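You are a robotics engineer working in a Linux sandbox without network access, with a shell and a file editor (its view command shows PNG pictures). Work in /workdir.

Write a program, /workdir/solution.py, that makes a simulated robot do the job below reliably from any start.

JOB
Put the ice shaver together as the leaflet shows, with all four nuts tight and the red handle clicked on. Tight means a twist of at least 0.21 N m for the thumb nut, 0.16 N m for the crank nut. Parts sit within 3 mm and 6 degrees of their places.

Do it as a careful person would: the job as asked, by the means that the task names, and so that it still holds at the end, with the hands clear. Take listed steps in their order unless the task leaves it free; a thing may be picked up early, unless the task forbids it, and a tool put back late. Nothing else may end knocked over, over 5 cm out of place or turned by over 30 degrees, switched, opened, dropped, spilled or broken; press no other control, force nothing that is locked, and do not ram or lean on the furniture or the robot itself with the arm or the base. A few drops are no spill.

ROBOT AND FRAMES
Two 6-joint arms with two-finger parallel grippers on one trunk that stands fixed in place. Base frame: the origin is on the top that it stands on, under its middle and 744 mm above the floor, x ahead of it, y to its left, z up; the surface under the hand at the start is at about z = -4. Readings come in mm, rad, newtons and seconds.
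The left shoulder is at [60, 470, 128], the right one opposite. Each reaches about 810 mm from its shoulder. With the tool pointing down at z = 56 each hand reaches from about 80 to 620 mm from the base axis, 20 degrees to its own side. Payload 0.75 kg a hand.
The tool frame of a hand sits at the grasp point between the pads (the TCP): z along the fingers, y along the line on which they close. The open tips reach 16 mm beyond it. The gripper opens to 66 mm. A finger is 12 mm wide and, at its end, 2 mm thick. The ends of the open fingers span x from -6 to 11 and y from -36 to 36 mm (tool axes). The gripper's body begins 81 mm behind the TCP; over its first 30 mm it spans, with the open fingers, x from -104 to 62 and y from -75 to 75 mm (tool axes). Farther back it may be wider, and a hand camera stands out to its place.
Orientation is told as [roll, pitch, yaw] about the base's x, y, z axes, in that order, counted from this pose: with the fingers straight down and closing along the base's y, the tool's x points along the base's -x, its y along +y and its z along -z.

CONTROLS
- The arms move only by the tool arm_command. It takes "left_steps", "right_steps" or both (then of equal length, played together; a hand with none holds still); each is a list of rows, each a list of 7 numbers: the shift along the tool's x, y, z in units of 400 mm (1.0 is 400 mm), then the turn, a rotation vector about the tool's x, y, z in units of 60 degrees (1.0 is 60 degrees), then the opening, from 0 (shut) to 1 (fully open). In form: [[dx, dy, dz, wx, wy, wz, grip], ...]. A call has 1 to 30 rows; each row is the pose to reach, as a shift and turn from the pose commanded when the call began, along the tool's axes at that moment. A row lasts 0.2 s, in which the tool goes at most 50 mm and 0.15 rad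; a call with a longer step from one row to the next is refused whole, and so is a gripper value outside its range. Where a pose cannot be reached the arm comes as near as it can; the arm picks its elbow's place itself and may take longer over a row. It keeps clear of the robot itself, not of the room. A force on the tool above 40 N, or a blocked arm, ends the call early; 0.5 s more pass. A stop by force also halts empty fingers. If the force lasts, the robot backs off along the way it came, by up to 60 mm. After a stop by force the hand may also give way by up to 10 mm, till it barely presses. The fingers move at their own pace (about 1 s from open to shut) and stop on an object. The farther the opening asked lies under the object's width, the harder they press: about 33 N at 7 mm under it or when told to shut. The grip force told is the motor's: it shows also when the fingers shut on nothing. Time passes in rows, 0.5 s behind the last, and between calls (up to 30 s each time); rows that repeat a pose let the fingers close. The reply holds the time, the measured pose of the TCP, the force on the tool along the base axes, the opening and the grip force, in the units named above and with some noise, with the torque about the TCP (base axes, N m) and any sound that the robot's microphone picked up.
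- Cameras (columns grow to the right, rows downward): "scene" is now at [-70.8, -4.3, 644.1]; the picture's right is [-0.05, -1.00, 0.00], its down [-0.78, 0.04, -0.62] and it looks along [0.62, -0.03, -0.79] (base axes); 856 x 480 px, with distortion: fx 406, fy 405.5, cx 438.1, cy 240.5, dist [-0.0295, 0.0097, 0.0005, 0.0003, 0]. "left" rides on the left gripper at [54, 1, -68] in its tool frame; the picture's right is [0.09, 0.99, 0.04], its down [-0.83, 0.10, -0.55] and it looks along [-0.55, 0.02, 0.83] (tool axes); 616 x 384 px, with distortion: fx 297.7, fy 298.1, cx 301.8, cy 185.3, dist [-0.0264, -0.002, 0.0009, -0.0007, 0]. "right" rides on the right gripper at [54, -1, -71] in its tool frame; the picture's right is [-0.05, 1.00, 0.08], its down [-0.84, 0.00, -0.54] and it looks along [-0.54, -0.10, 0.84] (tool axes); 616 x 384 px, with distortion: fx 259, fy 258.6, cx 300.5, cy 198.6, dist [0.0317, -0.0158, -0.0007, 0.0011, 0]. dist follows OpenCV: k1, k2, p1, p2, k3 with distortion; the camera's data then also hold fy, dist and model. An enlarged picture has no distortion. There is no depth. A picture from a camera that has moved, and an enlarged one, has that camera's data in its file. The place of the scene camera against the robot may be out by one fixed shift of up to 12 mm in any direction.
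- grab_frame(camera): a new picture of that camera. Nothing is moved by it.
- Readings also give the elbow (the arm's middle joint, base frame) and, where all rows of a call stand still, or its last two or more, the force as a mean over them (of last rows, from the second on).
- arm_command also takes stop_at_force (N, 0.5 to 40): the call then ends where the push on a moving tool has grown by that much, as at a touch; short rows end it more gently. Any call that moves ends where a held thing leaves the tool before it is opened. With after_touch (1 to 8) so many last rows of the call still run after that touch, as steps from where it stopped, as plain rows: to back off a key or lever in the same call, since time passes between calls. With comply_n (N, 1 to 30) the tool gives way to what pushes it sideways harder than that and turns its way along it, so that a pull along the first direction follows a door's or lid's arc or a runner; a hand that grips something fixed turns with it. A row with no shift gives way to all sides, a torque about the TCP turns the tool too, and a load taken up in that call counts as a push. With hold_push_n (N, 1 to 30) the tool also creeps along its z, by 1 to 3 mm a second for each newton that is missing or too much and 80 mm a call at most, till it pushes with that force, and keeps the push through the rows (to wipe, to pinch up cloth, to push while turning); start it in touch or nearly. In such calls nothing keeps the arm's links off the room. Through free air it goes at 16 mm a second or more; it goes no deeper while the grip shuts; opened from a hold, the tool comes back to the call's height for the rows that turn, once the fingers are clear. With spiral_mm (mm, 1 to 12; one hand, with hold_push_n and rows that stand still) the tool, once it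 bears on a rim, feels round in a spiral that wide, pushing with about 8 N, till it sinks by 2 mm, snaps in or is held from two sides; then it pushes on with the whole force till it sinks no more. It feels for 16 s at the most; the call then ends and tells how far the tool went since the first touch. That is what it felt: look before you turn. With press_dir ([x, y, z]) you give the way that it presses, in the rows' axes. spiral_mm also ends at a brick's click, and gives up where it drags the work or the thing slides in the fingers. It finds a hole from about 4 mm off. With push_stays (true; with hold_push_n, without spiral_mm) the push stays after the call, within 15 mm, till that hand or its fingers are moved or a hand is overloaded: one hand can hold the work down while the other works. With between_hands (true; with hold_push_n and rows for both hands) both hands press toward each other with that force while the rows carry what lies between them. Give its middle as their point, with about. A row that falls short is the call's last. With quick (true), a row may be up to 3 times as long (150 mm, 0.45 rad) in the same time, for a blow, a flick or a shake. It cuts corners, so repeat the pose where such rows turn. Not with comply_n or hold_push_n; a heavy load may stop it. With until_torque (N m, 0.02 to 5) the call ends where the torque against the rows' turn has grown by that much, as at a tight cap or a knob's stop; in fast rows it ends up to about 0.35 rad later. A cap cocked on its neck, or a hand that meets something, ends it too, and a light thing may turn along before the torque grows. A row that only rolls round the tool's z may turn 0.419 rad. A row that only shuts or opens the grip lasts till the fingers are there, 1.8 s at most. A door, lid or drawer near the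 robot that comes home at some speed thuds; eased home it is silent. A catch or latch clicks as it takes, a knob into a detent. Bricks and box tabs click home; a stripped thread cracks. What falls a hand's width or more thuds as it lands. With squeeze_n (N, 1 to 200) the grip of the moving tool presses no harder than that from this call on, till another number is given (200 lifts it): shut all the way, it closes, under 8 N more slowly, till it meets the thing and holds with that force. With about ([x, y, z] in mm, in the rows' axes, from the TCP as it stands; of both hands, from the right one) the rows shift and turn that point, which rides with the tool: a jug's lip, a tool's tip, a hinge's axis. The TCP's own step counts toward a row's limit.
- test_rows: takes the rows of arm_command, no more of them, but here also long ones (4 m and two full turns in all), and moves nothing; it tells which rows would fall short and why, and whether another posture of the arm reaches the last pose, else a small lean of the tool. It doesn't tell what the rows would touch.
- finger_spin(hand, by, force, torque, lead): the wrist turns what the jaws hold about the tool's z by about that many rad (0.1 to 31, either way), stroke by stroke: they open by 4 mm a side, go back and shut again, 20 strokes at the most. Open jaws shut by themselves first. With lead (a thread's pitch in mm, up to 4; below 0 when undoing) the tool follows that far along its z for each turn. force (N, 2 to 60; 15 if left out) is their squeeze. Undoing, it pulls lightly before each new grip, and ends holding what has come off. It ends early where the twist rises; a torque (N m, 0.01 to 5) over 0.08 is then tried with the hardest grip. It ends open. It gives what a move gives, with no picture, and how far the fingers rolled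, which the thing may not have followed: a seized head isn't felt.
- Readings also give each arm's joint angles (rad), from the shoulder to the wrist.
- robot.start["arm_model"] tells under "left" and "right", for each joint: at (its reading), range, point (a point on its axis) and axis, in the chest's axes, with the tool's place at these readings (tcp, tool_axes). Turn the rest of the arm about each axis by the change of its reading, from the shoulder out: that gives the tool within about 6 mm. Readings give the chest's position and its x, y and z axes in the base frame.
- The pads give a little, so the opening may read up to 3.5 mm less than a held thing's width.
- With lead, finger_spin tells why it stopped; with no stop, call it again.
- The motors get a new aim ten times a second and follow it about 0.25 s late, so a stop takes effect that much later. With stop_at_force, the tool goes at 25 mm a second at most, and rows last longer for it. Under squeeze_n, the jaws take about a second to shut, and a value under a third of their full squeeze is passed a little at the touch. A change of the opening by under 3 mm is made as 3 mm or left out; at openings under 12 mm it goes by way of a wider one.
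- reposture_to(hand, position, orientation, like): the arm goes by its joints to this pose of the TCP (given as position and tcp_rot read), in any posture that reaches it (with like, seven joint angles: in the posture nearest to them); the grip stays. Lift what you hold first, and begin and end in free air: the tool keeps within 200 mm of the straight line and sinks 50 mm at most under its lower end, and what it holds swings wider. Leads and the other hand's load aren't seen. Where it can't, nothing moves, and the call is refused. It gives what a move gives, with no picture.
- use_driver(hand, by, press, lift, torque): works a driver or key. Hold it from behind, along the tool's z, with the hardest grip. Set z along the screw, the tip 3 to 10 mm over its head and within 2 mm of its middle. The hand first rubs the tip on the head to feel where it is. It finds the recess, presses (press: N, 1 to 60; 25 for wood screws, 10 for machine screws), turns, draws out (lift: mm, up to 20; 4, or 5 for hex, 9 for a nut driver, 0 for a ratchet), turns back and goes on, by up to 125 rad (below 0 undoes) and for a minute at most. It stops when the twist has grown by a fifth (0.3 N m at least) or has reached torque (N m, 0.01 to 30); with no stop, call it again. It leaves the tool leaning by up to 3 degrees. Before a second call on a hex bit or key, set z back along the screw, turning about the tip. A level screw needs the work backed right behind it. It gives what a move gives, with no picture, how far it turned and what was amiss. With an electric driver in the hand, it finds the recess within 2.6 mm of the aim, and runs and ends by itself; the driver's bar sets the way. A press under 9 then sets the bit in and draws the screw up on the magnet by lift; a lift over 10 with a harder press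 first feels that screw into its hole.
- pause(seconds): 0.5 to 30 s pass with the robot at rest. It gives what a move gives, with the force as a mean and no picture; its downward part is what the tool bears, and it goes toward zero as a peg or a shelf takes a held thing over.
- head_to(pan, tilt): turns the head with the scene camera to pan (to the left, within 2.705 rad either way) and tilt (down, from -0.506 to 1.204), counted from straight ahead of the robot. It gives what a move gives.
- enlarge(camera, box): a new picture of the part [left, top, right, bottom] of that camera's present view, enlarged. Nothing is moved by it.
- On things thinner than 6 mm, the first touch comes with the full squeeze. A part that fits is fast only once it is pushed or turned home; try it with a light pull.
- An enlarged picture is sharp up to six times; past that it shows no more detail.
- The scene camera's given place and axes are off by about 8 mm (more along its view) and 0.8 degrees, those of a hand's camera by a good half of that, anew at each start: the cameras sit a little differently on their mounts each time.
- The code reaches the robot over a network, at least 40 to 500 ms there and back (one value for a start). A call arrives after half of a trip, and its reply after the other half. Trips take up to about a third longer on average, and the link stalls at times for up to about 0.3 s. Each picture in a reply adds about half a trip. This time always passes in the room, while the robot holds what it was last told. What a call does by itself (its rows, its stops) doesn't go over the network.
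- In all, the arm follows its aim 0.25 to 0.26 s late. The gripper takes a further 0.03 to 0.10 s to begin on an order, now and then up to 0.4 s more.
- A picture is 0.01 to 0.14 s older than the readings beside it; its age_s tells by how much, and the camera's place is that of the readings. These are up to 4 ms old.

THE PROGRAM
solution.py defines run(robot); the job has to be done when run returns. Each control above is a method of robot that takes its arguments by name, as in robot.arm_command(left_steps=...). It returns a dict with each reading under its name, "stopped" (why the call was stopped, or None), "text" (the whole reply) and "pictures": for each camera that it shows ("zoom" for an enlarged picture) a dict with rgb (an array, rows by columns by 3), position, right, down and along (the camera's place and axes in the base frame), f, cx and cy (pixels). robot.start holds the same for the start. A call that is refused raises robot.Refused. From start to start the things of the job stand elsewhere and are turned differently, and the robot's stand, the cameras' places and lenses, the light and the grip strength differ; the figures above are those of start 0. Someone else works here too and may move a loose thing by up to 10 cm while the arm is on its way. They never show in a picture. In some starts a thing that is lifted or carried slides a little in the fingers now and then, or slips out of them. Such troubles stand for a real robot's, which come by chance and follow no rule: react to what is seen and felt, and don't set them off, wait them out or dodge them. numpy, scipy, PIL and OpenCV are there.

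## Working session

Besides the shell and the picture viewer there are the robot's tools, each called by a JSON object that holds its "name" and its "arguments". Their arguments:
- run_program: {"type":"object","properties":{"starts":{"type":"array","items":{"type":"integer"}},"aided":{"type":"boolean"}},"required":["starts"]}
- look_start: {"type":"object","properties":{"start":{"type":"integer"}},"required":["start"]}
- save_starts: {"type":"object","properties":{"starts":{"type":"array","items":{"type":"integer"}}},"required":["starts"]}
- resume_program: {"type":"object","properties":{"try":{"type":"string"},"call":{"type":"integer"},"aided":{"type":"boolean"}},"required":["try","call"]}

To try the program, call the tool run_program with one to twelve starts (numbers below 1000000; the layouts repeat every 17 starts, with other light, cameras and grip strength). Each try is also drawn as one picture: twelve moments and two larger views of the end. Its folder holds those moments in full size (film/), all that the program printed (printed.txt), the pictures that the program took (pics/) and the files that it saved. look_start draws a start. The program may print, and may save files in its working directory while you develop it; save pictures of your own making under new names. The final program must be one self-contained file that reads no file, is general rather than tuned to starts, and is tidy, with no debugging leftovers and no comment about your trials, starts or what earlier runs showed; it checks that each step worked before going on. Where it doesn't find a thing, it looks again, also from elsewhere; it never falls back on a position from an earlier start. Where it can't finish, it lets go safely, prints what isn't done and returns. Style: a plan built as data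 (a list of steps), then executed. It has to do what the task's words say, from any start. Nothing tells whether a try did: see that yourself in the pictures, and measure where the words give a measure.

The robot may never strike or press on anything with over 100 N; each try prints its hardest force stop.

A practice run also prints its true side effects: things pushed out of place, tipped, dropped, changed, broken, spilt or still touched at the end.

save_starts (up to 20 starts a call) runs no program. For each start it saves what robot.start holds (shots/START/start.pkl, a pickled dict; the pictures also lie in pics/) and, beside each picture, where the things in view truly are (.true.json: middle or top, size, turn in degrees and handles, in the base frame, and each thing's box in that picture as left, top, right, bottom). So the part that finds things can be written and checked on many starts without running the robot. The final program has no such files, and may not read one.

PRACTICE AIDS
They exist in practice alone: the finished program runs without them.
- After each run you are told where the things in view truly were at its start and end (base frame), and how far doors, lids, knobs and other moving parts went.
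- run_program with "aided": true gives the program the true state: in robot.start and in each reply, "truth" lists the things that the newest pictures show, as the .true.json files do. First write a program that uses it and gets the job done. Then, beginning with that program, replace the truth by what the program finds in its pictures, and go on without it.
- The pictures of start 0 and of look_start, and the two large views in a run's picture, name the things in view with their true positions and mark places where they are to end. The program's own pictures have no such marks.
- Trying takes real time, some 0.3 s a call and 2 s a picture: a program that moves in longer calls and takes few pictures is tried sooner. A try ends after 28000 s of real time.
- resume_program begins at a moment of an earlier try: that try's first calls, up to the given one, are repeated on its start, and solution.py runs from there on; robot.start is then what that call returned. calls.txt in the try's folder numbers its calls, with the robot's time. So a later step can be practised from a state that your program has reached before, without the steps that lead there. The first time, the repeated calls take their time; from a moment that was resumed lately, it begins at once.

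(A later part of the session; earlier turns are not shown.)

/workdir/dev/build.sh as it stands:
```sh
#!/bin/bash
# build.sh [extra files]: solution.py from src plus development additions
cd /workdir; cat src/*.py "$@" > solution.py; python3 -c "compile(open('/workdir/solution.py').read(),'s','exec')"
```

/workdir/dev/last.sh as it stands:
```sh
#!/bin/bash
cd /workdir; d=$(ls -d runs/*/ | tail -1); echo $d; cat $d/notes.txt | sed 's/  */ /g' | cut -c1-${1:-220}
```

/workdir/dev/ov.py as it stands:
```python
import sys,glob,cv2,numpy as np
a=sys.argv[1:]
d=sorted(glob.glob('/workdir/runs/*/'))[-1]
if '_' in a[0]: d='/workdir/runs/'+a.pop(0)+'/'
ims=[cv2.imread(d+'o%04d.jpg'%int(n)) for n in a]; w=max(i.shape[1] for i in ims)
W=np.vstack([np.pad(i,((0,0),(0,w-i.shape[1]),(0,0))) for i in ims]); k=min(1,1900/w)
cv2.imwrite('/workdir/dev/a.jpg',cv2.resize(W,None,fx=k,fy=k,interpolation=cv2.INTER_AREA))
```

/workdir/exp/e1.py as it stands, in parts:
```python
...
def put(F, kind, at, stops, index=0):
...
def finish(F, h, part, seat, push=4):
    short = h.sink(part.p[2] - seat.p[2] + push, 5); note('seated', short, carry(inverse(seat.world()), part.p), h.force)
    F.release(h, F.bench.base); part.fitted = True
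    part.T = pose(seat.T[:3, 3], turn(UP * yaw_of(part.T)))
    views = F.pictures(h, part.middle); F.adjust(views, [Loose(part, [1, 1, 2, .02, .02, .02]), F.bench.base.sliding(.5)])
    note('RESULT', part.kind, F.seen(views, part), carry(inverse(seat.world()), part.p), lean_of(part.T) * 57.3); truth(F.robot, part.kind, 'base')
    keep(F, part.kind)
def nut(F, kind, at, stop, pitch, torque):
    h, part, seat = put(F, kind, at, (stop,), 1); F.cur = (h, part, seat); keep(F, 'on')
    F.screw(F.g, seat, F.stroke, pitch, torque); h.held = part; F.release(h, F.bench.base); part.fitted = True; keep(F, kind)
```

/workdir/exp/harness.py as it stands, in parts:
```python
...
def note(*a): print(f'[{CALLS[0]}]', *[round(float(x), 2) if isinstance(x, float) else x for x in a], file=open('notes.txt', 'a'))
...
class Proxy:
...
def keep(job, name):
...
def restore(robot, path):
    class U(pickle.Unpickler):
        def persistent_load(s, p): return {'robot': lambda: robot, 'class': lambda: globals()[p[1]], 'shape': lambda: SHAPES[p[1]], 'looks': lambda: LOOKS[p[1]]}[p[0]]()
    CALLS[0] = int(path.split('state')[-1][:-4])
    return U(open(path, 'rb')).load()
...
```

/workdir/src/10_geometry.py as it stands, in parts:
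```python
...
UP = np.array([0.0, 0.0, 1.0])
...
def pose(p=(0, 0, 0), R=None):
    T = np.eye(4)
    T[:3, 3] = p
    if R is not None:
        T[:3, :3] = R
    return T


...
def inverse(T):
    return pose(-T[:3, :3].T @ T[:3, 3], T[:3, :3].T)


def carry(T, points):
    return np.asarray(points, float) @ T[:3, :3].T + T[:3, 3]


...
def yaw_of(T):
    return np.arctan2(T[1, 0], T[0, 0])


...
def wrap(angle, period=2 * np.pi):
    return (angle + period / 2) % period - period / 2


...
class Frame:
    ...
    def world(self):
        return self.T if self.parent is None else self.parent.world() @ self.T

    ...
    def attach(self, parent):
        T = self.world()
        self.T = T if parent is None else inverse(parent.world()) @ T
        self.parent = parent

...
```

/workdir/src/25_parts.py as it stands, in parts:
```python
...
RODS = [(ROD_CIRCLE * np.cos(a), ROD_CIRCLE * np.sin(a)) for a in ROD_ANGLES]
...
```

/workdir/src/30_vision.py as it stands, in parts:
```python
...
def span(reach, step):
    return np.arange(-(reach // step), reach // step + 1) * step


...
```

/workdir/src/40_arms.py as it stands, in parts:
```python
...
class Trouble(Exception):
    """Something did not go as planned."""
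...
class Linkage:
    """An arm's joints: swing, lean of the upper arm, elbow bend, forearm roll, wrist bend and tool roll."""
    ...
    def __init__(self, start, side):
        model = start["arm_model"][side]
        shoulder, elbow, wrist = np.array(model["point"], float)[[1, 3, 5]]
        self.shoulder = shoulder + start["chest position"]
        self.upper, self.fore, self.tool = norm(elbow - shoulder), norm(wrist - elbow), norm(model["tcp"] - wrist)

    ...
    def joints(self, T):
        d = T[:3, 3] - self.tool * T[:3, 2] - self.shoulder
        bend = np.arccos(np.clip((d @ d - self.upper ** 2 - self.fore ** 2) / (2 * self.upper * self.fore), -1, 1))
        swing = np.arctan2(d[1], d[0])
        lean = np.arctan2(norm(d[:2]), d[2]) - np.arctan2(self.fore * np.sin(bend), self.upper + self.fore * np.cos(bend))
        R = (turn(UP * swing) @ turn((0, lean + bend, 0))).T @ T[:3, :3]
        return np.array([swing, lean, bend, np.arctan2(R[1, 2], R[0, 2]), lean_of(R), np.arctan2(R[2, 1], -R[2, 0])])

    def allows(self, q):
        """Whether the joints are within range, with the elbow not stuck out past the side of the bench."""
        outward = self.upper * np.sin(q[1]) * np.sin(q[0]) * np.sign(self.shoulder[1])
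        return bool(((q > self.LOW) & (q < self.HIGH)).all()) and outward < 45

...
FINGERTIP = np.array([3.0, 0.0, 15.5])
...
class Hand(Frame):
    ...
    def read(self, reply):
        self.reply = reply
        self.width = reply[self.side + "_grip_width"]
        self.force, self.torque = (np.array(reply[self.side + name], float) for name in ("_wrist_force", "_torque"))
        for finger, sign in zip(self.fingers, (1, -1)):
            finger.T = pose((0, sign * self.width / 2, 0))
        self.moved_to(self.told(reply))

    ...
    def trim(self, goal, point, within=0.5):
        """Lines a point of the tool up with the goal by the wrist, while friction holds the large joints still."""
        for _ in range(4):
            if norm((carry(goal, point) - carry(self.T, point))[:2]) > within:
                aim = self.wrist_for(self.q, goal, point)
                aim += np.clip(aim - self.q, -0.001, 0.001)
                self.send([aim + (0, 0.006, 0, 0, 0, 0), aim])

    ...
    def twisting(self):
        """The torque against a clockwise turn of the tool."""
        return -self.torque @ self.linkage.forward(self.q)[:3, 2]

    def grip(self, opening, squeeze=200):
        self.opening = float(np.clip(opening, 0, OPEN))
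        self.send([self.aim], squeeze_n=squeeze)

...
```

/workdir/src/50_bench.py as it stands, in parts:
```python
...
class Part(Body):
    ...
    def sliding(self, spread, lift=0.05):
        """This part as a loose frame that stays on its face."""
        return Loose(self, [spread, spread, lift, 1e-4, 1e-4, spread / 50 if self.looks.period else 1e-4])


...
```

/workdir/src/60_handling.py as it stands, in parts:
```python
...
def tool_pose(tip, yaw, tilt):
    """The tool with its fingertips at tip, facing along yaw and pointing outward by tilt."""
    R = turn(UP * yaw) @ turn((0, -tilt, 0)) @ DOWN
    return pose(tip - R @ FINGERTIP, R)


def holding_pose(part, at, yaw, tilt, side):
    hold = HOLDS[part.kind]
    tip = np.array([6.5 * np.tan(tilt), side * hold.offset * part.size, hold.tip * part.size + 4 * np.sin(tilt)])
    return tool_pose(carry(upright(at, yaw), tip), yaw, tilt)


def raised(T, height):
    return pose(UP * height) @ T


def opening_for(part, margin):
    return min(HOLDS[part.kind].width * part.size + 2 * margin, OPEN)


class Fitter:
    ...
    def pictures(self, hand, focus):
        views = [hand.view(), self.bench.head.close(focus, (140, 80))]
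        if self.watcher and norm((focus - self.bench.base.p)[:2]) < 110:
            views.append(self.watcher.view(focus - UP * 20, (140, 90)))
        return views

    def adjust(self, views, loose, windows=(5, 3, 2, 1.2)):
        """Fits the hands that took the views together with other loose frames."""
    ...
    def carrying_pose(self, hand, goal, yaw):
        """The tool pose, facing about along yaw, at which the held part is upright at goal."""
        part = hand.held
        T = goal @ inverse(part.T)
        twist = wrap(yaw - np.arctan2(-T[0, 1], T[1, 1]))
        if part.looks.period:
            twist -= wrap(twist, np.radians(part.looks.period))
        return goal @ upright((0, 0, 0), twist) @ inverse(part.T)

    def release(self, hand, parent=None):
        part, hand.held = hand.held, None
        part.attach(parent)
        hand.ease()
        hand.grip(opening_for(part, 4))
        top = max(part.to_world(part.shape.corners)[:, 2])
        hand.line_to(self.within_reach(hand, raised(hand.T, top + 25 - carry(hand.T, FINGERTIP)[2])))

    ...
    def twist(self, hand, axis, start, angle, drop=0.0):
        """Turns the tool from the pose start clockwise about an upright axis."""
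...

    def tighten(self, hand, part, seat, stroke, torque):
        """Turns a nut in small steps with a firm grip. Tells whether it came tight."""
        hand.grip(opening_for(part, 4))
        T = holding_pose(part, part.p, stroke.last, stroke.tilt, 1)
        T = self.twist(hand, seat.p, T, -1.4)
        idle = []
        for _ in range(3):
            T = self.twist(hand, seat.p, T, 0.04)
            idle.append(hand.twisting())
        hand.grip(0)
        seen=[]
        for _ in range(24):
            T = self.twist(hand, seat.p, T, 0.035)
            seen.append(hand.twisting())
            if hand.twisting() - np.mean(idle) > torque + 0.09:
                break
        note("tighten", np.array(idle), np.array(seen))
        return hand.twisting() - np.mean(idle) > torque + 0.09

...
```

View /workdir/runs/028_start16/film.png

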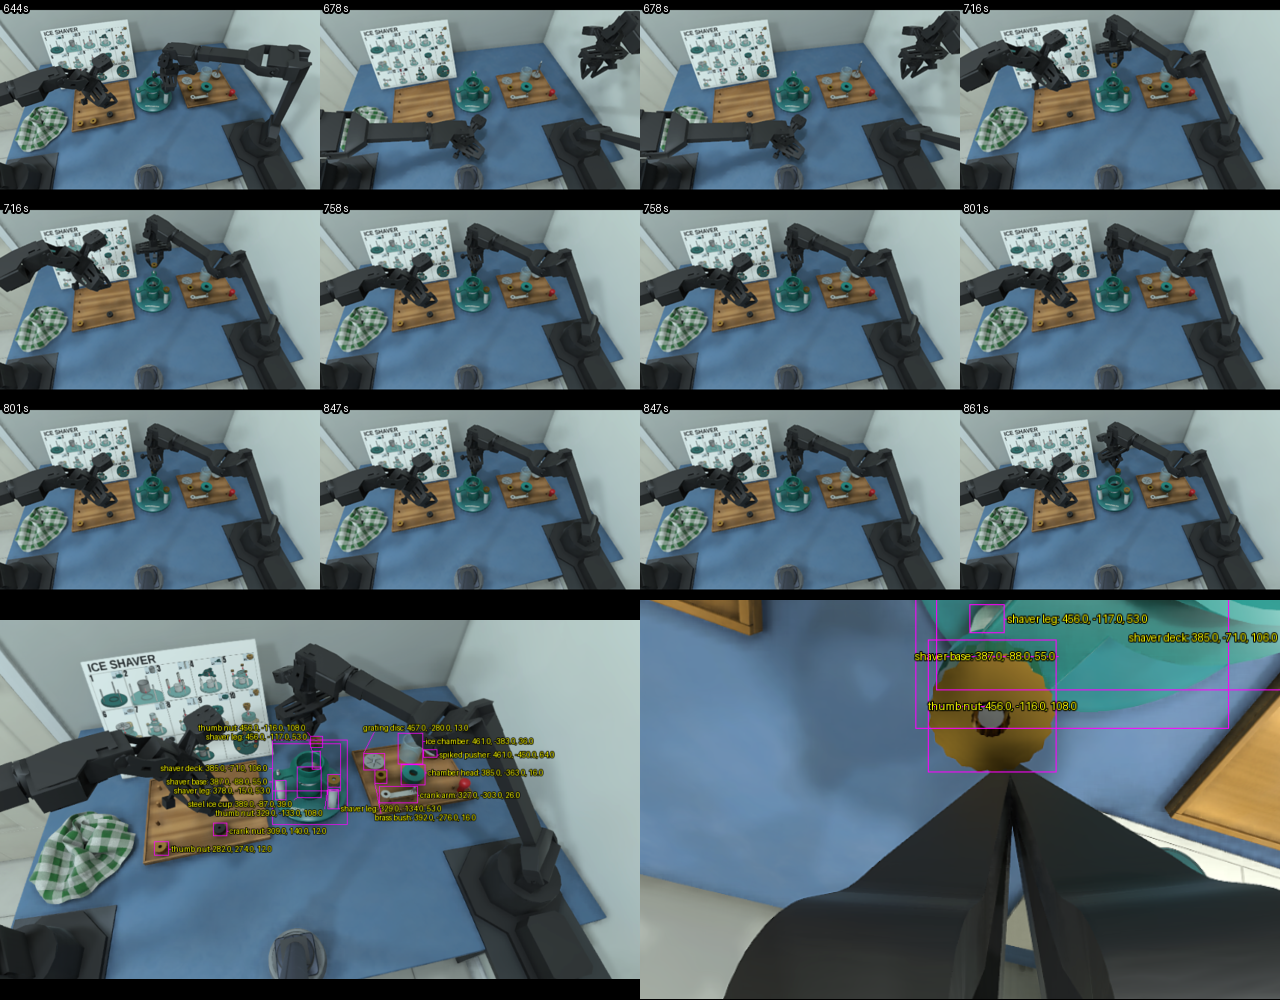

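```bash
cd /workdir && python3 - <<'E'
p='src/60_handling.py'; s=open(p).read()
i=s.index('    def tighten(self')
s=s[:i]+'''    def wind_back(self, hand, part, seat, stroke):
        """Lets go of a nut, turns the hand back for another stroke and measures how far down the nut is."""
        hand.grip(opening_for(part, 4))
        angle = wrap(stroke.first - facing(hand.T) - 2.8) + 2.8
        self.twist(hand, seat.p, holding_pose(part, part.p, stroke.first - angle, stroke.tilt, 1), -angle)
        views = self.pictures(hand, part.middle)
        self.adjust(views, [part.sliding(0.2, 1.0), self.bench.base.sliding(0.6)])
        note("nut", self.seen(views, part), carry(inverse(seat.world()), part.p), self.bench.base.p, yaw_of(self.bench.base.T) * 57.3)
        start = holding_pose(part, part.p, stroke.first, stroke.tilt, 1)
        hand.trim(start, FINGERTIP, 1.2)
        return start

    def tighten(self, hand, axis, T, angle, torque):
        """Turns a nut by up to angle with a firm grip, feeling after each small step. Tells whether it came tight."""
        idle = []
        for _ in range(3):
            T = self.twist(hand, axis, T, 0.04)
            idle.append(hand.twisting())
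        hand.grip(0)
        felt, angle, seen = 0.0, angle - 0.12, []
        while angle > 0 and felt < torque:
            step = np.clip((torque - felt) / 3, 0.03, 0.1)
            T = self.twist(hand, axis, T, step)
            felt, angle = hand.twisting() - np.mean(idle), angle - step
            seen.append(felt)
        note("tighten", np.array(idle), np.array(seen))
        return felt >= torque

    def screw(self, grasp, seat, stroke, pitch, torque):
        hand = grasp.hand
        part, lead = hand.held, pitch / (2 * np.pi)
        angle = wrap(grasp.put_yaw - stroke.last - 2.8) + 2.8
        height = part.p[2] - seat.p[2]
        self.twist(hand, seat.p, hand.T, angle, lead * angle + 1)
        hand.held = None
        part.attach(self.bench.base)
        part.T = raised(seat.T, height - lead * angle)
        whole = stroke.first - stroke.last
        for _ in range(int(90 / whole)):
            start = self.wind_back(hand, part, seat, stroke)
            height = part.p[2] - seat.p[2]
            angle = min(whole, (height - 0.8) / lead)
            if angle > 1.2:
                hand.grip(0, 8)
                self.twist(hand, seat.p, start, angle, lead * angle)
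                part.T = raised(seat.T, height - lead * angle)
            elif self.tighten(hand, seat.p, start, whole, torque + 0.09):
                return
        raise Trouble(f"the {part.kind} does not come tight")
'''
s=s.replace('''def raised(T, height):''','''def facing(T):
    """The yaw of a tool pose."""
    return np.arctan2(-T[0, 1], T[1, 1])


def raised(T, height):''').replace("wrap(yaw - np.arctan2(-T[0, 1], T[1, 1]))","wrap(yaw - facing(T))")
open(p,'w').write(s)
E
cat > exp/r.py <<'E'
def run(robot):
    robot = Proxy(robot); F = restore(robot,'/workdir/runs/028_start16/state561.pkl'); B=F.bench; h,part,seat=F.cur
    try:
        note(B.size)
        F.screw(F.g, seat, F.stroke, 1.25, .21); h.held=part; F.release(h,B.base); part.fitted=True; keep(F,'nut2')
        nut(F,'thumb nut',(*RODS[1],103),14,1.25,.21)
        finish(F,*put(F,'disc',(0,0,103),(18,)),2)
        finish(F,*put(F,'chamber',(0,0,106),(15,)),2)
    except Exception as e: note(traceback.format_exc()[-600:])
E
dev/build.sh exp/harness.py exp/e1.py exp/r.py
```

```text
(no output)
```

{"name": "resume_program", "arguments": {"try": "028_start16", "call": 561, "aided": true}}

```text
start 16: the program ran to its end; ended at 1266 s after 420 calls; force stops 0; side effects: none; picture: runs/029_start16/film.png
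truly, at the start (base frame, mm): shaver base middle [384.0, -79.0, 55.0], turned -104.0 degrees; steel ice cup middle [309.0, 69.0, 31.0], turned -121.0 degrees; shaver leg middle [470.0, 309.0, 45.0], turned -155.0 degrees; shaver leg middle [424.0, 298.0, 45.0], turned -117.0 degrees; shaver leg middle [368.0, 272.0, 45.0], turned -110.0 degrees; shaver deck middle [436.0, 174.0, 18.0], turned 93.0 degrees; grating disc middle [457.0, -280.0, 13.0], turned -127.0 degrees; ice chamber middle [461.0, -383.0, 36.0], turned -100.0 degrees; spiked pusher middle [461.0, -450.0, 64.0], turned 128.0 degrees; chamber head middle [385.0, -363.0, 16.0], turned -113.0 degrees; brass bush middle [392.0, -276.0, 16.0], turned -91.0 degrees; crank arm middle [327.0, -303.0, 26.0], turned -89.0 degrees; thumb nut middle [281.0, 274.0, 12.0], turned -50.0 degrees; thumb nut middle [284.0, 215.0, 12.0], turned 155.0 degrees; thumb nut middle [333.0, -381.0, 12.0], turned 33.0 degrees; crank nut middle [308.0, 140.0, 12.0], turned 139.0 degrees
truly, at the end (base frame, mm): shaver base middle [384.0, -79.0, 55.0], turned -104.0 degrees; steel ice cup middle [385.0, -77.0, 39.0], turned -138.0 degrees; shaver leg middle [333.0, -133.0, 53.0], turned 100.0 degrees; shaver leg middle [364.0, -8.0, 53.0], turned 124.0 degrees; shaver leg middle [456.0, -97.0, 53.0], turned 129.0 degrees; shaver deck middle [379.0, -62.0, 106.0], turned 16.0 degrees; grating disc middle [384.0, -79.0, 109.0], turned -127.0 degrees; ice chamber middle [384.0, -79.0, 136.0], turned 5.0 degrees; spiked pusher middle [461.0, -450.0, 64.0], turned 128.0 degrees; chamber head middle [385.0, -363.0, 16.0], turned -113.0 degrees; brass bush middle [392.0, -276.0, 16.0], turned -91.0 degrees; crank arm middle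 [327.0, -303.0, 26.0], turned -89.0 degrees; thumb nut middle [363.0, -8.0, 108.0], turned 45.0 degrees; thumb nut middle [456.0, -96.0, 108.0], turned -73.0 degrees; thumb nut middle [333.0, -132.0, 108.0], turned 27.0 degrees; crank nut middle [309.0, 140.0, 12.0], turned 139.0 degrees
```

```bash
cd /workdir && dev/last.sh 260 | grep -v '\] nut'
```

```text
runs/029_start16/
[561] 1.0
[671] tighten [0.12 0.14 0.12] [ 0.04 0.03 0.02 -0.01 0.02 0.01 -0. 0.03 0.02 0.02 0. -0.03 0.03 0.06 0.03 -0.03 0.01 0.07 0.04 0.05 0.1 0.14 0.18 0.23 0.29 0.27 0.33]
[674] === STATE nut2 t 876.5 cpu 6
[674] stroke [ 6. 147.08 -30.53]
[674] choose right thumb nut inf [ 6. -180. -180.]
[676] choose left thumb nut 1.1 [ 0. -45. -45.]
[681] seen thumb nut 0.48
[684] seen thumb nut 0.46
[685] at grasp 0.6 [-0.62 -0.92 -0.62 0.05 0.06 -0.12]
[686] gripped 27.0 28.0 23.8
[689] held thumb nut 0.49
[692] held thumb nut 0.52
[694] set down 3.0 [0.57 0.17 0.49] 0.11
[702] choose right thumb nut 5.4 [ 6. 150. 90.]
[712] at grasp -0.7 [-0.14 0.5 0.71 0.09 -0.06 -0.34]
[713] gripped 26.7 28.0 24.1
[716] held thumb nut 0.5
[723] localise left 0.04 0.55 [-0.11 -0.1 -0.88 -0.05 0.03 -0.1 ]
[727] fit right[ 0.4 -0.6 -1.8 -0.5 0.3 -0.1] left[-0. -0.2 -0.1 -0. 0.1 0.1] pinch[-1.5 -0.3 1.7 0. -0.2 -0. ] base[ 0.1 0.2 -0.1 -0. -0. -0.3]
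[727] held thumb nut 0.47
[732] held thumb nut 0.47
[732] over the seat [ 1.16 0.26 15.5 ] 0.85
[738] held thumb nut 0.48
[738] over the seat [-0.02 -0.21 14.03] 0.97
[739] entered 5.8 [-0.52 0.24 13.76] [-5. -7.1 5.2]
[739] === STATE on t 952.8 cpu 11
[746] fit right[ 0.3 -0. -0.1 -0. 0.1 0.1] left[ 0.3 -0. -0. -0. -0. 0. ] thumb nut[-0.2 -0.2 -5.1 0. 0. -0. ] base[-0. -0. -0.1 -0. 0. 0. ]
[891] tighten [0.1 0.09 0.09] [ 0.03 0.04 0.06 0.02 0.03 0.02 0.01 0.07 0.01 0.08 0.02 0.03 -0.03 0.07 0.03 0.02 0.03 0.05 -0.01 0.03 0.06 0.03 0.01 0.05 0.02 0.05 -0.01 0.06 0.03 -0.02 0.03 0.11 0.13 0.28]
[907] tighten [0.09 0.11 0.1 ] [0.17 0.11 0.08 0.16 0.23 0.34]
[910] === STATE thumb nut t 1202.7 cpu 20
[910] choose right disc 2.6 [ 0. 45. 45.]
[919] at grasp -0.1 [-1.07 1.38 0.09 -0.09 -0.02 -0.02]
[923] gripped 10.8 12.0 23.9
[937] over the seat [ 0.31 -0.22 22.94] 0.5
[938] entered 0.5 [-0.3 0.02 12.53] [-1.8 -1.9 1.1]
[939] seated 3.14 [-0.13 0.14 1.14] [ 4.1 5.4 13.3]
[945] RESULT disc 0.65 [ 0.26 -0.11 1.31] 0.15
[945] truth [('r base', 384.0, -79.0, -104.0, 0, [-3.0, 114.0]), ('g disc', 384.0, -79.0, -127.0, 0, [101.0, 117.0])]
[945] === STATE disc t 1232.7 cpu 23
[945] choose right chamber 1.7 [ 10. -45. 60.]
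[954] at grasp -1.7 [ 0.72 -0.8 1.58 0.37 0.25 -0.13]
[955] gripped 56.4 58.0 23.7
[969] over the seat [ 0.88 -0.07 18.67] 0.91
[973] over the seat [-0.21 -0.15 19.12] 0.7
[974] entered -2.8 [1.33 0.48 6.2 ] [-6.2 -8.2 -2.6]
[975] seated 2.98 [0.69 0.32 0.97] [ 2.8 4.3 11.6]
[981] RESULT chamber 0.61 [0.2 0.23 1.39] 0.46
[981] truth [('r base', 384.0, -79.0, -104.0, 0, [-3.0, 114.0]), ('hamber', 384.0, -79.0, 5.0, 0, [105.0, 167.0])]
[981] === STATE chamber t 1265.2 cpu 27
```

```bash
cd /workdir && cat > exp/r.py <<'E'
def run(robot):
    robot = Proxy(robot); F = restore(robot,'/workdir/runs/029_start16/state981.pkl'); B=F.bench
    try:
        finish(F,*put(F,'pusher',(0,0,110.1),(58,50)),2)
        finish(F,*put(F,'head',(0,0,161.3),(64,7)),3)
        finish(F,*put(F,'bush',(0,0,170.3),(55,26,13)),4)
        finish(F,*put(F,'crank',(0,0,194),(31,19)),3)
    except Exception as e: note(traceback.format_exc()[-600:])
E
dev/build.sh exp/harness.py exp/e1.py exp/r.py; python3 dev/ov.py 029_start16 727 738
```

```text
(no output)
```

{"name": "resume_program", "arguments": {"try": "029_start16", "call": 981, "aided": true}}

```text
start 16: the program ran to its end; ended at 1348 s after 88 calls; force stops 0; side effects: none; picture: runs/030_start16/film.png
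truly, at the start (base frame, mm): shaver base middle [384.0, -79.0, 55.0], turned -104.0 degrees; steel ice cup middle [309.0, 69.0, 31.0], turned -121.0 degrees; shaver leg middle [470.0, 309.0, 45.0], turned -155.0 degrees; shaver leg middle [424.0, 298.0, 45.0], turned -117.0 degrees; shaver leg middle [368.0, 272.0, 45.0], turned -110.0 degrees; shaver deck middle [436.0, 174.0, 18.0], turned 93.0 degrees; grating disc middle [457.0, -280.0, 13.0], turned -127.0 degrees; ice chamber middle [461.0, -383.0, 36.0], turned -100.0 degrees; spiked pusher middle [461.0, -450.0, 64.0], turned 128.0 degrees; chamber head middle [385.0, -363.0, 16.0], turned -113.0 degrees; brass bush middle [392.0, -276.0, 16.0], turned -91.0 degrees; crank arm middle [327.0, -303.0, 26.0], turned -89.0 degrees; thumb nut middle [281.0, 274.0, 12.0], turned -50.0 degrees; thumb nut middle [284.0, 215.0, 12.0], turned 155.0 degrees; thumb nut middle [333.0, -381.0, 12.0], turned 33.0 degrees; crank nut middle [308.0, 140.0, 12.0], turned 139.0 degrees
truly, at the end (base frame, mm): shaver base middle [384.0, -79.0, 55.0], turned -104.0 degrees; steel ice cup middle [385.0, -77.0, 39.0], turned -138.0 degrees; shaver leg middle [333.0, -133.0, 53.0], turned 100.0 degrees; shaver leg middle [364.0, -8.0, 53.0], turned 124.0 degrees; shaver leg middle [456.0, -97.0, 53.0], turned 129.0 degrees; shaver deck middle [379.0, -62.0, 106.0], turned 16.0 degrees; grating disc middle [384.0, -79.0, 109.0], turned -127.0 degrees; ice chamber middle [384.0, -79.0, 136.0], turned 5.0 degrees; spiked pusher middle [386.0, -79.0, 166.0], turned -172.0 degrees; chamber head middle [384.0, -79.0, 171.0], turned -83.0 degrees; brass bush middle [392.0, -276.0, 16.0], turned -91.0 degrees; crank arm middle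 [327.0, -303.0, 26.0], turned -89.0 degrees; thumb nut middle [363.0, -8.0, 108.0], turned 45.0 degrees; thumb nut middle [456.0, -96.0, 108.0], turned -73.0 degrees; thumb nut middle [333.0, -132.0, 108.0], turned 27.0 degrees; crank nut middle [309.0, 140.0, 12.0], turned 139.0 degrees
```

```bash
cd /workdir && dev/last.sh 260
```

```text
runs/030_start16/
[981] choose right pusher 2.2 [20. 0. 60.]
[990] at grasp -1.2 [-0.36 1.28 1.41 -0.16 -0.26 -0.09]
[992] gripped 13.0 14.0 24.3
[1005] over the seat [ 0.24 0.6 59.92] 0.72
[1006] entered 1.0 [ 0.24 0.76 53.01] [-1.2 -1.3 0.7]
[1014] over the seat [ 0.03 0.66 53.01] 0.4
[1015] entered -0.1 [-0.08 0.77 43.9 ] [-2. -3.4 -1. ]
[1016] seated 5.04 [-2.24 2.33 3.01] [ 4.7 5.7 10.4]
[1022] fit right[-0.3 0.1 -0.5 -0.1 0.1 0. ] left[ 0. -0. 0.2 0. -0. 0. ] pusher[ 1. -1.1 2.9 -0.1 -0. -0. ] base[-0.1 -0.1 0. -0. -0. -0. ]
[1022] RESULT pusher 0.58 [-0.64 1.39 2.91] 0.1
[1022] truth [('r base', 384.0, -79.0, -104.0, 0, [-3.0, 114.0]), ('pusher', 386.0, -79.0, -171.0, 0, [110.0, 223.0])]
[1022] === STATE pusher t 1302.9 cpu 4
[1022] choose right head 5.1 [20. 15. 45.]
[1031] at grasp -0.4 [-0.84 0.89 0.75 -0.37 0.01 -0.33]
[1033] gripped 57.0 58.0 24.4
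[1046] over the seat [-0.1 -0.44 66.35] 1.15
[1047] entered -3.3 [ 0.42 -0.15 54.74] [ -6.9 -10. -5.9]
[1054] over the seat [-0.24 -0.86 6.86] 1.0
[1058] over the seat [-0.24 -0.28 6.95] 0.91
[1059] entered 1.1 [ 0. -0.25 2.15] [-4.4 -6. 0.2]
[1060] seated 4.69 [-1.52 0.31 1.68] [ 1.6 2.1 12.2]
[1066] RESULT head 0.7 [-0.13 -0.31 1.18] 0.2
[1066] truth [('r base', 384.0, -79.0, -104.0, 0, [-3.0, 114.0]), ('r head', 384.0, -79.0, -83.0, 0, [160.0, 182.0])]
[1066] === STATE head t 1341.0 cpu 7
[1066] choose right bush inf None
[1066] choose left bush inf None
[1069] choose left bush inf [ 0. -180. -180.]
[1069] Traceback (most recent call last):
 File "solution.py", line 1556, in run
 finish(F,*put(F,'bush',(0,0,170.3),(55,26,13)),4)
 ~~~^^^^^^^^^^^^^^^^^^^^^^^^^^^^^^^^^
 File "solution.py", line 1532, in put
 g = F.choose(F.left, part, spot, 50); F.pick(part, g); F.set_down(g, spot); F.park(F.left)
 ~~~~~~^^^^^^^^^
 File "solution.py", line 1297, in pick
 hand, hold = grasp.hand, HOLDS[part.kind]
 ^^^^^^^^^^
AttributeError: 'NoneType' object has no attribute 'hand'
```

View /workdir/dev/a.jpg

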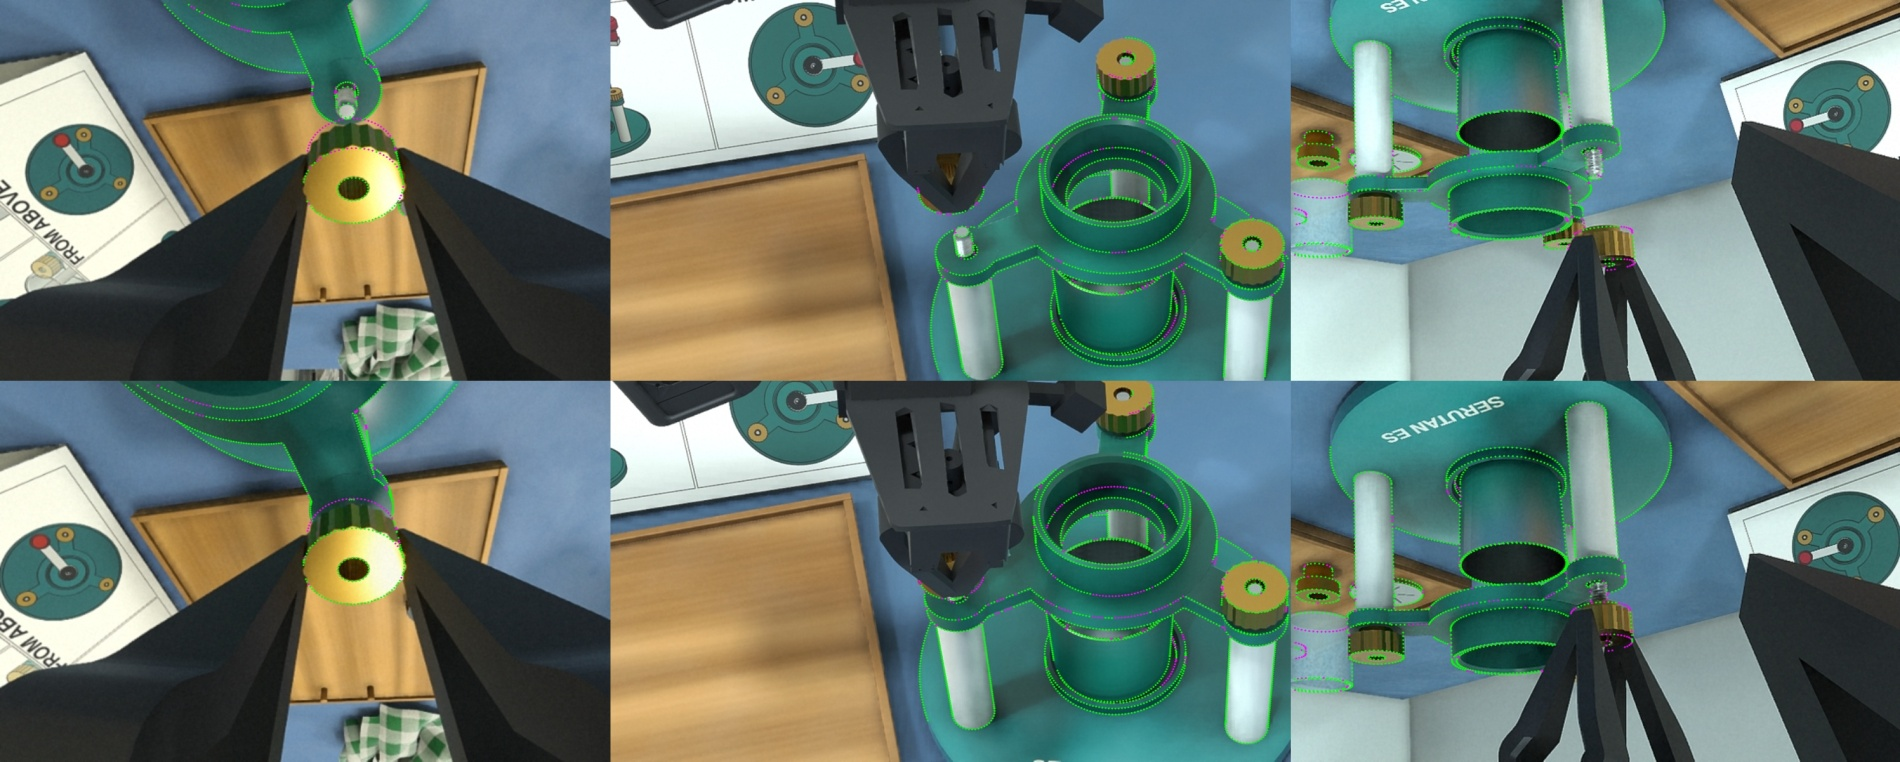

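```bash
cd /workdir; python3 dev/ov.py 030_start16 1005 1022 1066; ls runs/030_start16/pics | tail -30; ls pics dev
```

```text
1110_right.json
1110_right.png
1111_zoom.json
1111_zoom.png
1112_zoom.json
1112_zoom.png
1115_right.json
1115_right.png
1116_zoom.json
1116_zoom.png
1117_zoom.json
1117_zoom.png
1123_right.json
1123_right.png
1124_zoom.json
1124_zoom.png
1125_zoom.json
1125_zoom.png
1127_right.json
1127_right.png
1128_zoom.json
1128_zoom.png
1129_zoom.json
1129_zoom.png
1135_right.json
1135_right.png
1136_zoom.json
1136_zoom.png
1137_zoom.json
1137_zoom.png
dev:
a.jpg
a.png
an1.py
an2.py
an3.py
b.png
bodies.pkl
build.sh
c.png
cal.py
cal16.pkl
cal3.pkl
cal5.pkl
fing.py
last.sh
m0.png
m1.png
mont.py
ov.py
sv.py
t.py
tools.py
x0.py

pics:
```

View /workdir/dev/a.jpg

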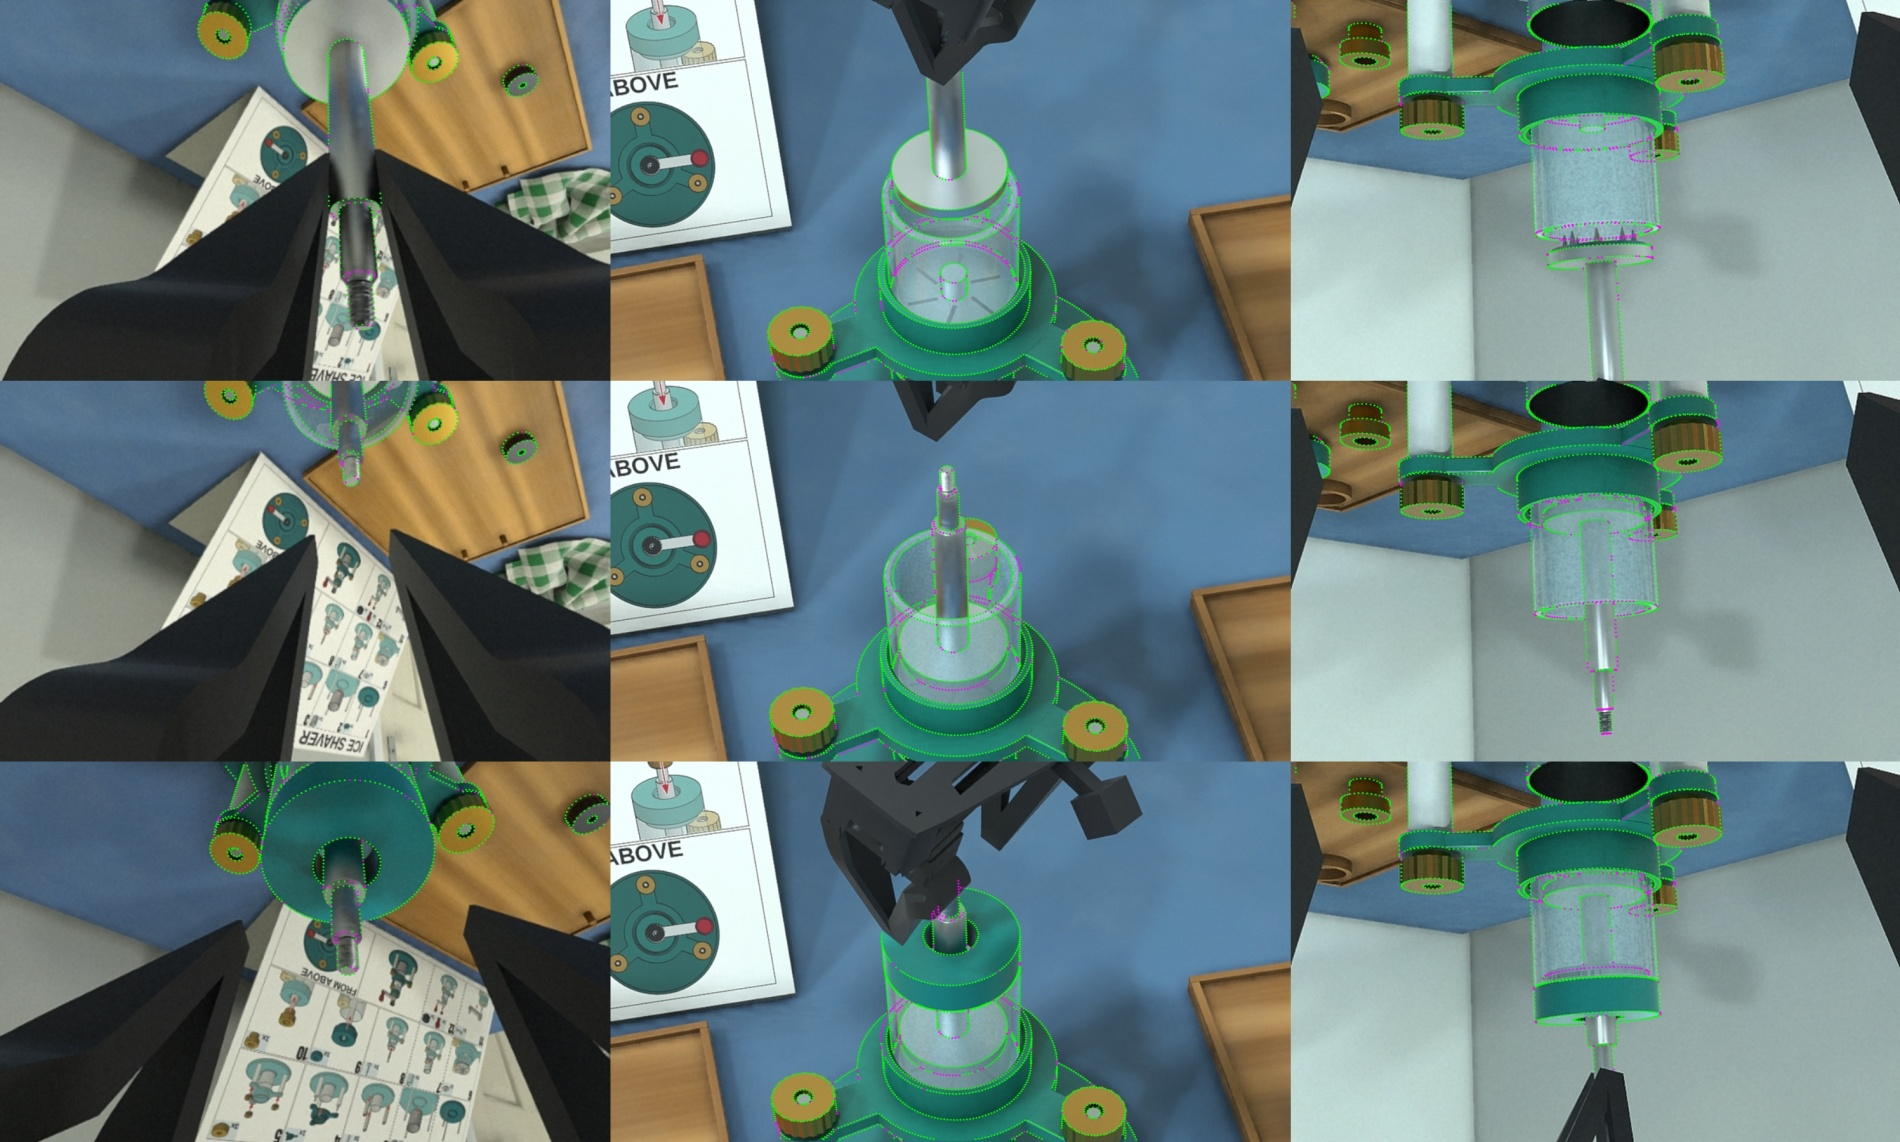

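```bash
cd /workdir && cat dev/tools.py dev/sv.py; ls shots; python3 - <<'E'
import json,glob,pickle,numpy as np
for n in range(17):
    f=glob.glob(f'/workdir/shots/{n}/pics/*scene*.true.json')
    if not f: print(n,'none'); continue
    t=json.load(open(f[0])); t=t if isinstance(t,list) else t.get('things',t)
    b=[x for x in t if 'base' in x['name']][0]
    c=np.array(b['centre'][:2]); print(n,b['centre'],b['yaw'],b['foot_top_z'],'dR',np.hypot(*(c-(60,-470))).round(),'dL',np.hypot(*(c-(60,470))).round())
E
```

```text
import glob, pickle, time, sys
for f in sorted(glob.glob('/workdir/src/*.py')): exec(compile(open(f).read(), f, 'exec'))
np.set_printoptions(precision=2,suppress=True,linewidth=200)
def draw(view,traces,k=2):
    im=cv2.resize(view.rgb.clip(0,255).astype(np.uint8),None,fx=k,fy=k,interpolation=cv2.INTER_CUBIC)
    for (v,b),t in traces.items():
        if v is view:
            for u,m in zip(t.u,t.match):
                cv2.circle(im,tuple(np.rint(((u+.5)*k-.5)*8).astype(int).tolist()),8,(0,255,0) if m>.3 else (255,0,255),-1,cv2.LINE_AA,3)
    return im
def save(name,ims,nc=2):
    if not isinstance(ims,list): ims=[ims]
    h=max(i.shape[0] for i in ims); w=max(i.shape[1] for i in ims); nc=min(nc,len(ims))
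    W=np.zeros((h*((len(ims)+nc-1)//nc),w*nc,3),np.uint8)
    for j,i in enumerate(ims): W[j//nc*h:j//nc*h+i.shape[0],j%nc*w:j%nc*w+i.shape[1]]=i
    cv2.imwrite('/workdir/dev/'+name,W[...,::-1])
NAMES={'shaver base':'base','steel ice cup':'cup','shaver leg':'leg','shaver deck':'deck','grating disc':'disc','ice chamber':'chamber','spiked pusher':'pusher','chamber head':'head','brass bush':'bush','crank arm':'crank','thumb nut':'thumb nut','crank nut':'crank nut'}
def true_pose(t,s):
    k=NAMES[t['name']]; T=upright((*t['centre'][:2],t['foot_top_z'][0]),np.radians(t['yaw']))
    if k=='deck': T=T@pose((0,-18.5*s,0))
    if k=='crank': T=T@pose((-35.5*s,0,0))
    return k,T
def dims(traces,kinds,bodies):
    for k in kinds:
        sh=SHAPES[k]; nr=len(sh.rings); rows={}
        for (v,b),t in traces.items():
            if b.shape is not sh or not t.count: continue
            L=b.to_own(t.P); R=b.world()[:3,:3]
            pull=np.stack([((v.project(t.P+.05*e)-v.project(t.P))*t.n).sum(1) for e in R.T],1)/.05*b.size
            for e in np.unique(t.edge):
                m=t.edge==e
                if e<nr: key=('ring',)+tuple(sh.rings[e][2:]); c=sh.rings[e][:2]
                elif e<nr+2*len(sh.walls): w=sh.walls[(e-nr)//2]; key=('wall',)+tuple(w[2:]); c=w[:2]
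                elif e<nr+2*len(sh.walls)+len(sh.lines): l=sh.lines[e-nr-2*len(sh.walls)]; key=('line',)+tuple(np.r_[l].round(1).tolist()); c=None
                else: key=('dome',)+tuple(sh.domes[e-nr-2*len(sh.walls)-len(sh.lines)]); c=(0,0)
                out=unit((L[m]-[*c,0])*[1,1,0]) if c is not None else np.tile(np.cross(UP,unit(l[1]-l[0])),(m.sum(),1))
                a=(pull[m]*out).sum(1); z=pull[m][:,2]
                if key[0]=='wall': f=(L[m][:,2]-w[3])/(w[5]-w[3]); a,z=a*(1-f),a*f
                rows.setdefault(key,[]).append(np.c_[a,z,t.found[m],t.match[m]])
        for key,r in rows.items():
            r=np.vstack(r); w=r[:,3]
            for it in range(6):
                x=np.linalg.solve((r[:,:2].T*w)@r[:,:2]+np.eye(2)*.5,(r[:,:2].T*w)@r[:,2]); res=r[:,2]-r[:,:2]@x; w=r[:,3]/(1+(res/.7)**2)
            print(k,key,'n',len(r),'m %.2f'%r[:,3].mean(),'d',x,'res %.2f'%np.median(abs(res[r[:,3]>.2])) if (r[:,3]>.2).any() else '')
exec(open('/workdir/dev/tools.py').read())
import json
class Fake:
    def __init__(s,D): s.D=D; s.start=D['start']; s.i=0
    def head_to(s,**k): pass
    def grab_frame(s,camera): return {'pictures':{'scene':s.D['wide']}}
    def enlarge(s,camera,box): s.i+=1; return {'pictures':{'zoom':s.D['tiles'][s.i-1]}}
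for a in sys.argv[1:]:
    i=int(a); DEBUG.clear(); t=time.time()
    B=Bench(Fake(pickle.load(open(f'runs/008_start{i}/log.pkl','rb')))); B.survey()
    T=json.load(open(glob.glob(f'shots/{i}/pics/*scene*.true.json')[0]))['things']; s=T[0]['size'][2]/117
    tp=[true_pose(t,s) for t in T if t['name'] in NAMES]
    A=np.array([[min((p for p in B.parts if p.kind==k),key=lambda p:norm(p.p-X[:3,3]-B.parts[0].p+tp[0][1][:3,3]),default=B.parts[0]).p,X[:3,3]] for k,X in tp]); A-=A.mean(0)
    R=Rotation.align_vectors(A[:,1],A[:,0])[0]; k=norm(A[:,1]).sum()/norm(A[:,0]).sum(); e=norm(R.apply(A[:,0])*k-A[:,1])
    print(i,'t %.0f'%(time.time()-t),'n',len(B.parts),'s %.3f %.3f true %.3f'%(B.size,B.size*k,s),'rot',R.as_rotvec()*57.3,'err %.1f'%e.max(),tp[e.argmax()][0])
    print('   ',' '.join('%s %.2f/%.2f'%(k[:7],min([d[0] for d in DEBUG if d[1].kind==k and d[2]],default=0),max([d[0] for d in DEBUG if d[1].kind==k and not d[2] and not any(p.kind==k and norm(p.middle-d[1].middle)<12 for p in B.parts)],default=0)) for k in LOOKS))
0
1
10
11
12
13
14
15
16
2
3
4
5
6
7
8
9
0 [351.0, -42.0, 53.0] -94.0 [-4.0, 110.0] dR 518.0 dL 589.0
1 [332.0, -61.0, 63.0] -92.0 [0.0, 125.0] dR 491.0 dL 597.0
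2 [322.0, -89.0, 55.0] -97.0 [-6.0, 116.0] dR 462.0 dL 617.0
3 [381.0, -70.0, 60.0] -82.0 [-3.0, 123.0] dR 513.0 dL 628.0
4 [313.0, -34.0, 53.0] -104.0 [-2.0, 108.0] dR 504.0 dL 564.0
5 [319.0, -98.0, 52.0] -99.0 [-3.0, 108.0] dR 453.0 dL 624.0
6 [357.0, -115.0, 55.0] -77.0 [-2.0, 111.0] dR 463.0 dL 656.0
7 [381.0, -116.0, 58.0] -87.0 [-6.0, 121.0] dR 478.0 dL 668.0
8 [345.0, -134.0, 53.0] -92.0 [-5.0, 110.0] dR 441.0 dL 668.0
9 [340.0, -78.0, 52.0] -103.0 [-5.0, 109.0] dR 482.0 dL 615.0
10 [297.0, -100.0, 46.0] -106.0 [-10.0, 102.0] dR 439.0 dL 617.0
11 [323.0, -98.0, 58.0] -100.0 [-3.0, 120.0] dR 456.0 dL 626.0
12 [351.0, -100.0, 57.0] -88.0 [-4.0, 118.0] dR 471.0 dL 640.0
13 [352.0, -62.0, 55.0] -80.0 [-2.0, 111.0] dR 502.0 dL 607.0
14 [369.0, -111.0, 59.0] -85.0 [0.0, 119.0] dR 474.0 dL 658.0
15 [280.0, -139.0, 56.0] -82.0 [-3.0, 115.0] dR 397.0 dL 648.0
16 [384.0, -79.0, 55.0] -104.0 [-3.0, 114.0] dR 508.0 dL 637.0
```

```bash
cd /workdir && cat > dev/reach.py <<'E'
exec(open('/workdir/dev/tools.py').read())
st=pickle.load(open('shots/0/start.pkl','rb')); L=Linkage(st,'right'); print(L.upper,L.fore,L.tool, st['arm_model']['right']['range'])
for d,z in ((518,222),(513,250),(520,255),(491,248),(460,235)):
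    at=L.shoulder+d*np.array([np.cos(.9),np.sin(.9),0]); at[2]=z
    out=[]
    for tilt in (12,18,24,30,36,42,48,54):
        yaws=.9+span(2.6,.05)
        q=np.array([L.joints(tool_pose(at,y,np.radians(tilt))) for y in yaws])
        ok=np.array([L.allows(x) and x[2]>.5 for x in q])
        hi=L.joints(tool_pose(at+UP*45,.9,np.radians(tilt)))
        out.append('%d:%.1f(%.2f|%.2f,%.2f)'%(tilt,ok.sum()*.05,q[len(q)//2][2],hi[2],hi[4]))
    print(d,z,*out)
E
python3 dev/reach.py
```

```text
305.9007845691148 300.0096331786698 199.74255931072878 [[-3.05433, 3.05433], [-1.81514, 1.22173], [0.0, 0.0], [0.03491, 3.10669], [-3.05433, 3.05433], [-1.8326, 2.19911], [-3.05433, 3.05433]]
518 222 12:2.2(0.73|0.44,1.77) 18:2.7(0.91|0.69,1.56) 24:2.8(1.06|0.88,1.37) 30:2.9(1.20|1.03,1.19) 36:3.0(1.33|1.18,1.02) 42:3.1(1.44|1.30,0.85) 48:3.1(1.55|1.42,0.68) 54:3.2(1.65|1.53,0.51)
513 250 12:1.6(0.62|0.15,1.96) 18:2.1(0.82|0.54,1.67) 24:2.5(0.98|0.76,1.47) 30:2.7(1.13|0.94,1.29) 36:2.8(1.26|1.09,1.12) 42:2.9(1.38|1.22,0.94) 48:3.0(1.49|1.35,0.77) 54:3.1(1.60|1.46,0.60)
520 255 12:0.6(0.52|0.00,2.04) 18:1.9(0.74|0.42,1.73) 24:2.2(0.92|0.68,1.51) 30:2.5(1.07|0.87,1.32) 36:2.7(1.21|1.03,1.14) 42:2.8(1.33|1.17,0.97) 48:2.9(1.45|1.30,0.80) 54:3.0(1.56|1.42,0.62)
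491 248 12:2.8(0.80|0.52,1.80) 18:3.0(0.96|0.73,1.60) 24:3.1(1.10|0.91,1.42) 30:3.1(1.24|1.06,1.25) 36:3.2(1.36|1.20,1.09) 42:3.2(1.47|1.32,0.92) 48:3.2(1.58|1.44,0.76) 54:3.2(1.68|1.55,0.59)
460 235 12:5.0(1.04|0.84,1.65) 18:4.2(1.17|0.99,1.49) 24:4.0(1.29|1.12,1.34) 30:3.9(1.41|1.25,1.18) 36:3.9(1.52|1.37,1.02) 42:3.8(1.63|1.48,0.87) 48:3.8(1.73|1.59,0.71) 54:3.8(1.82|1.69,0.55)
```

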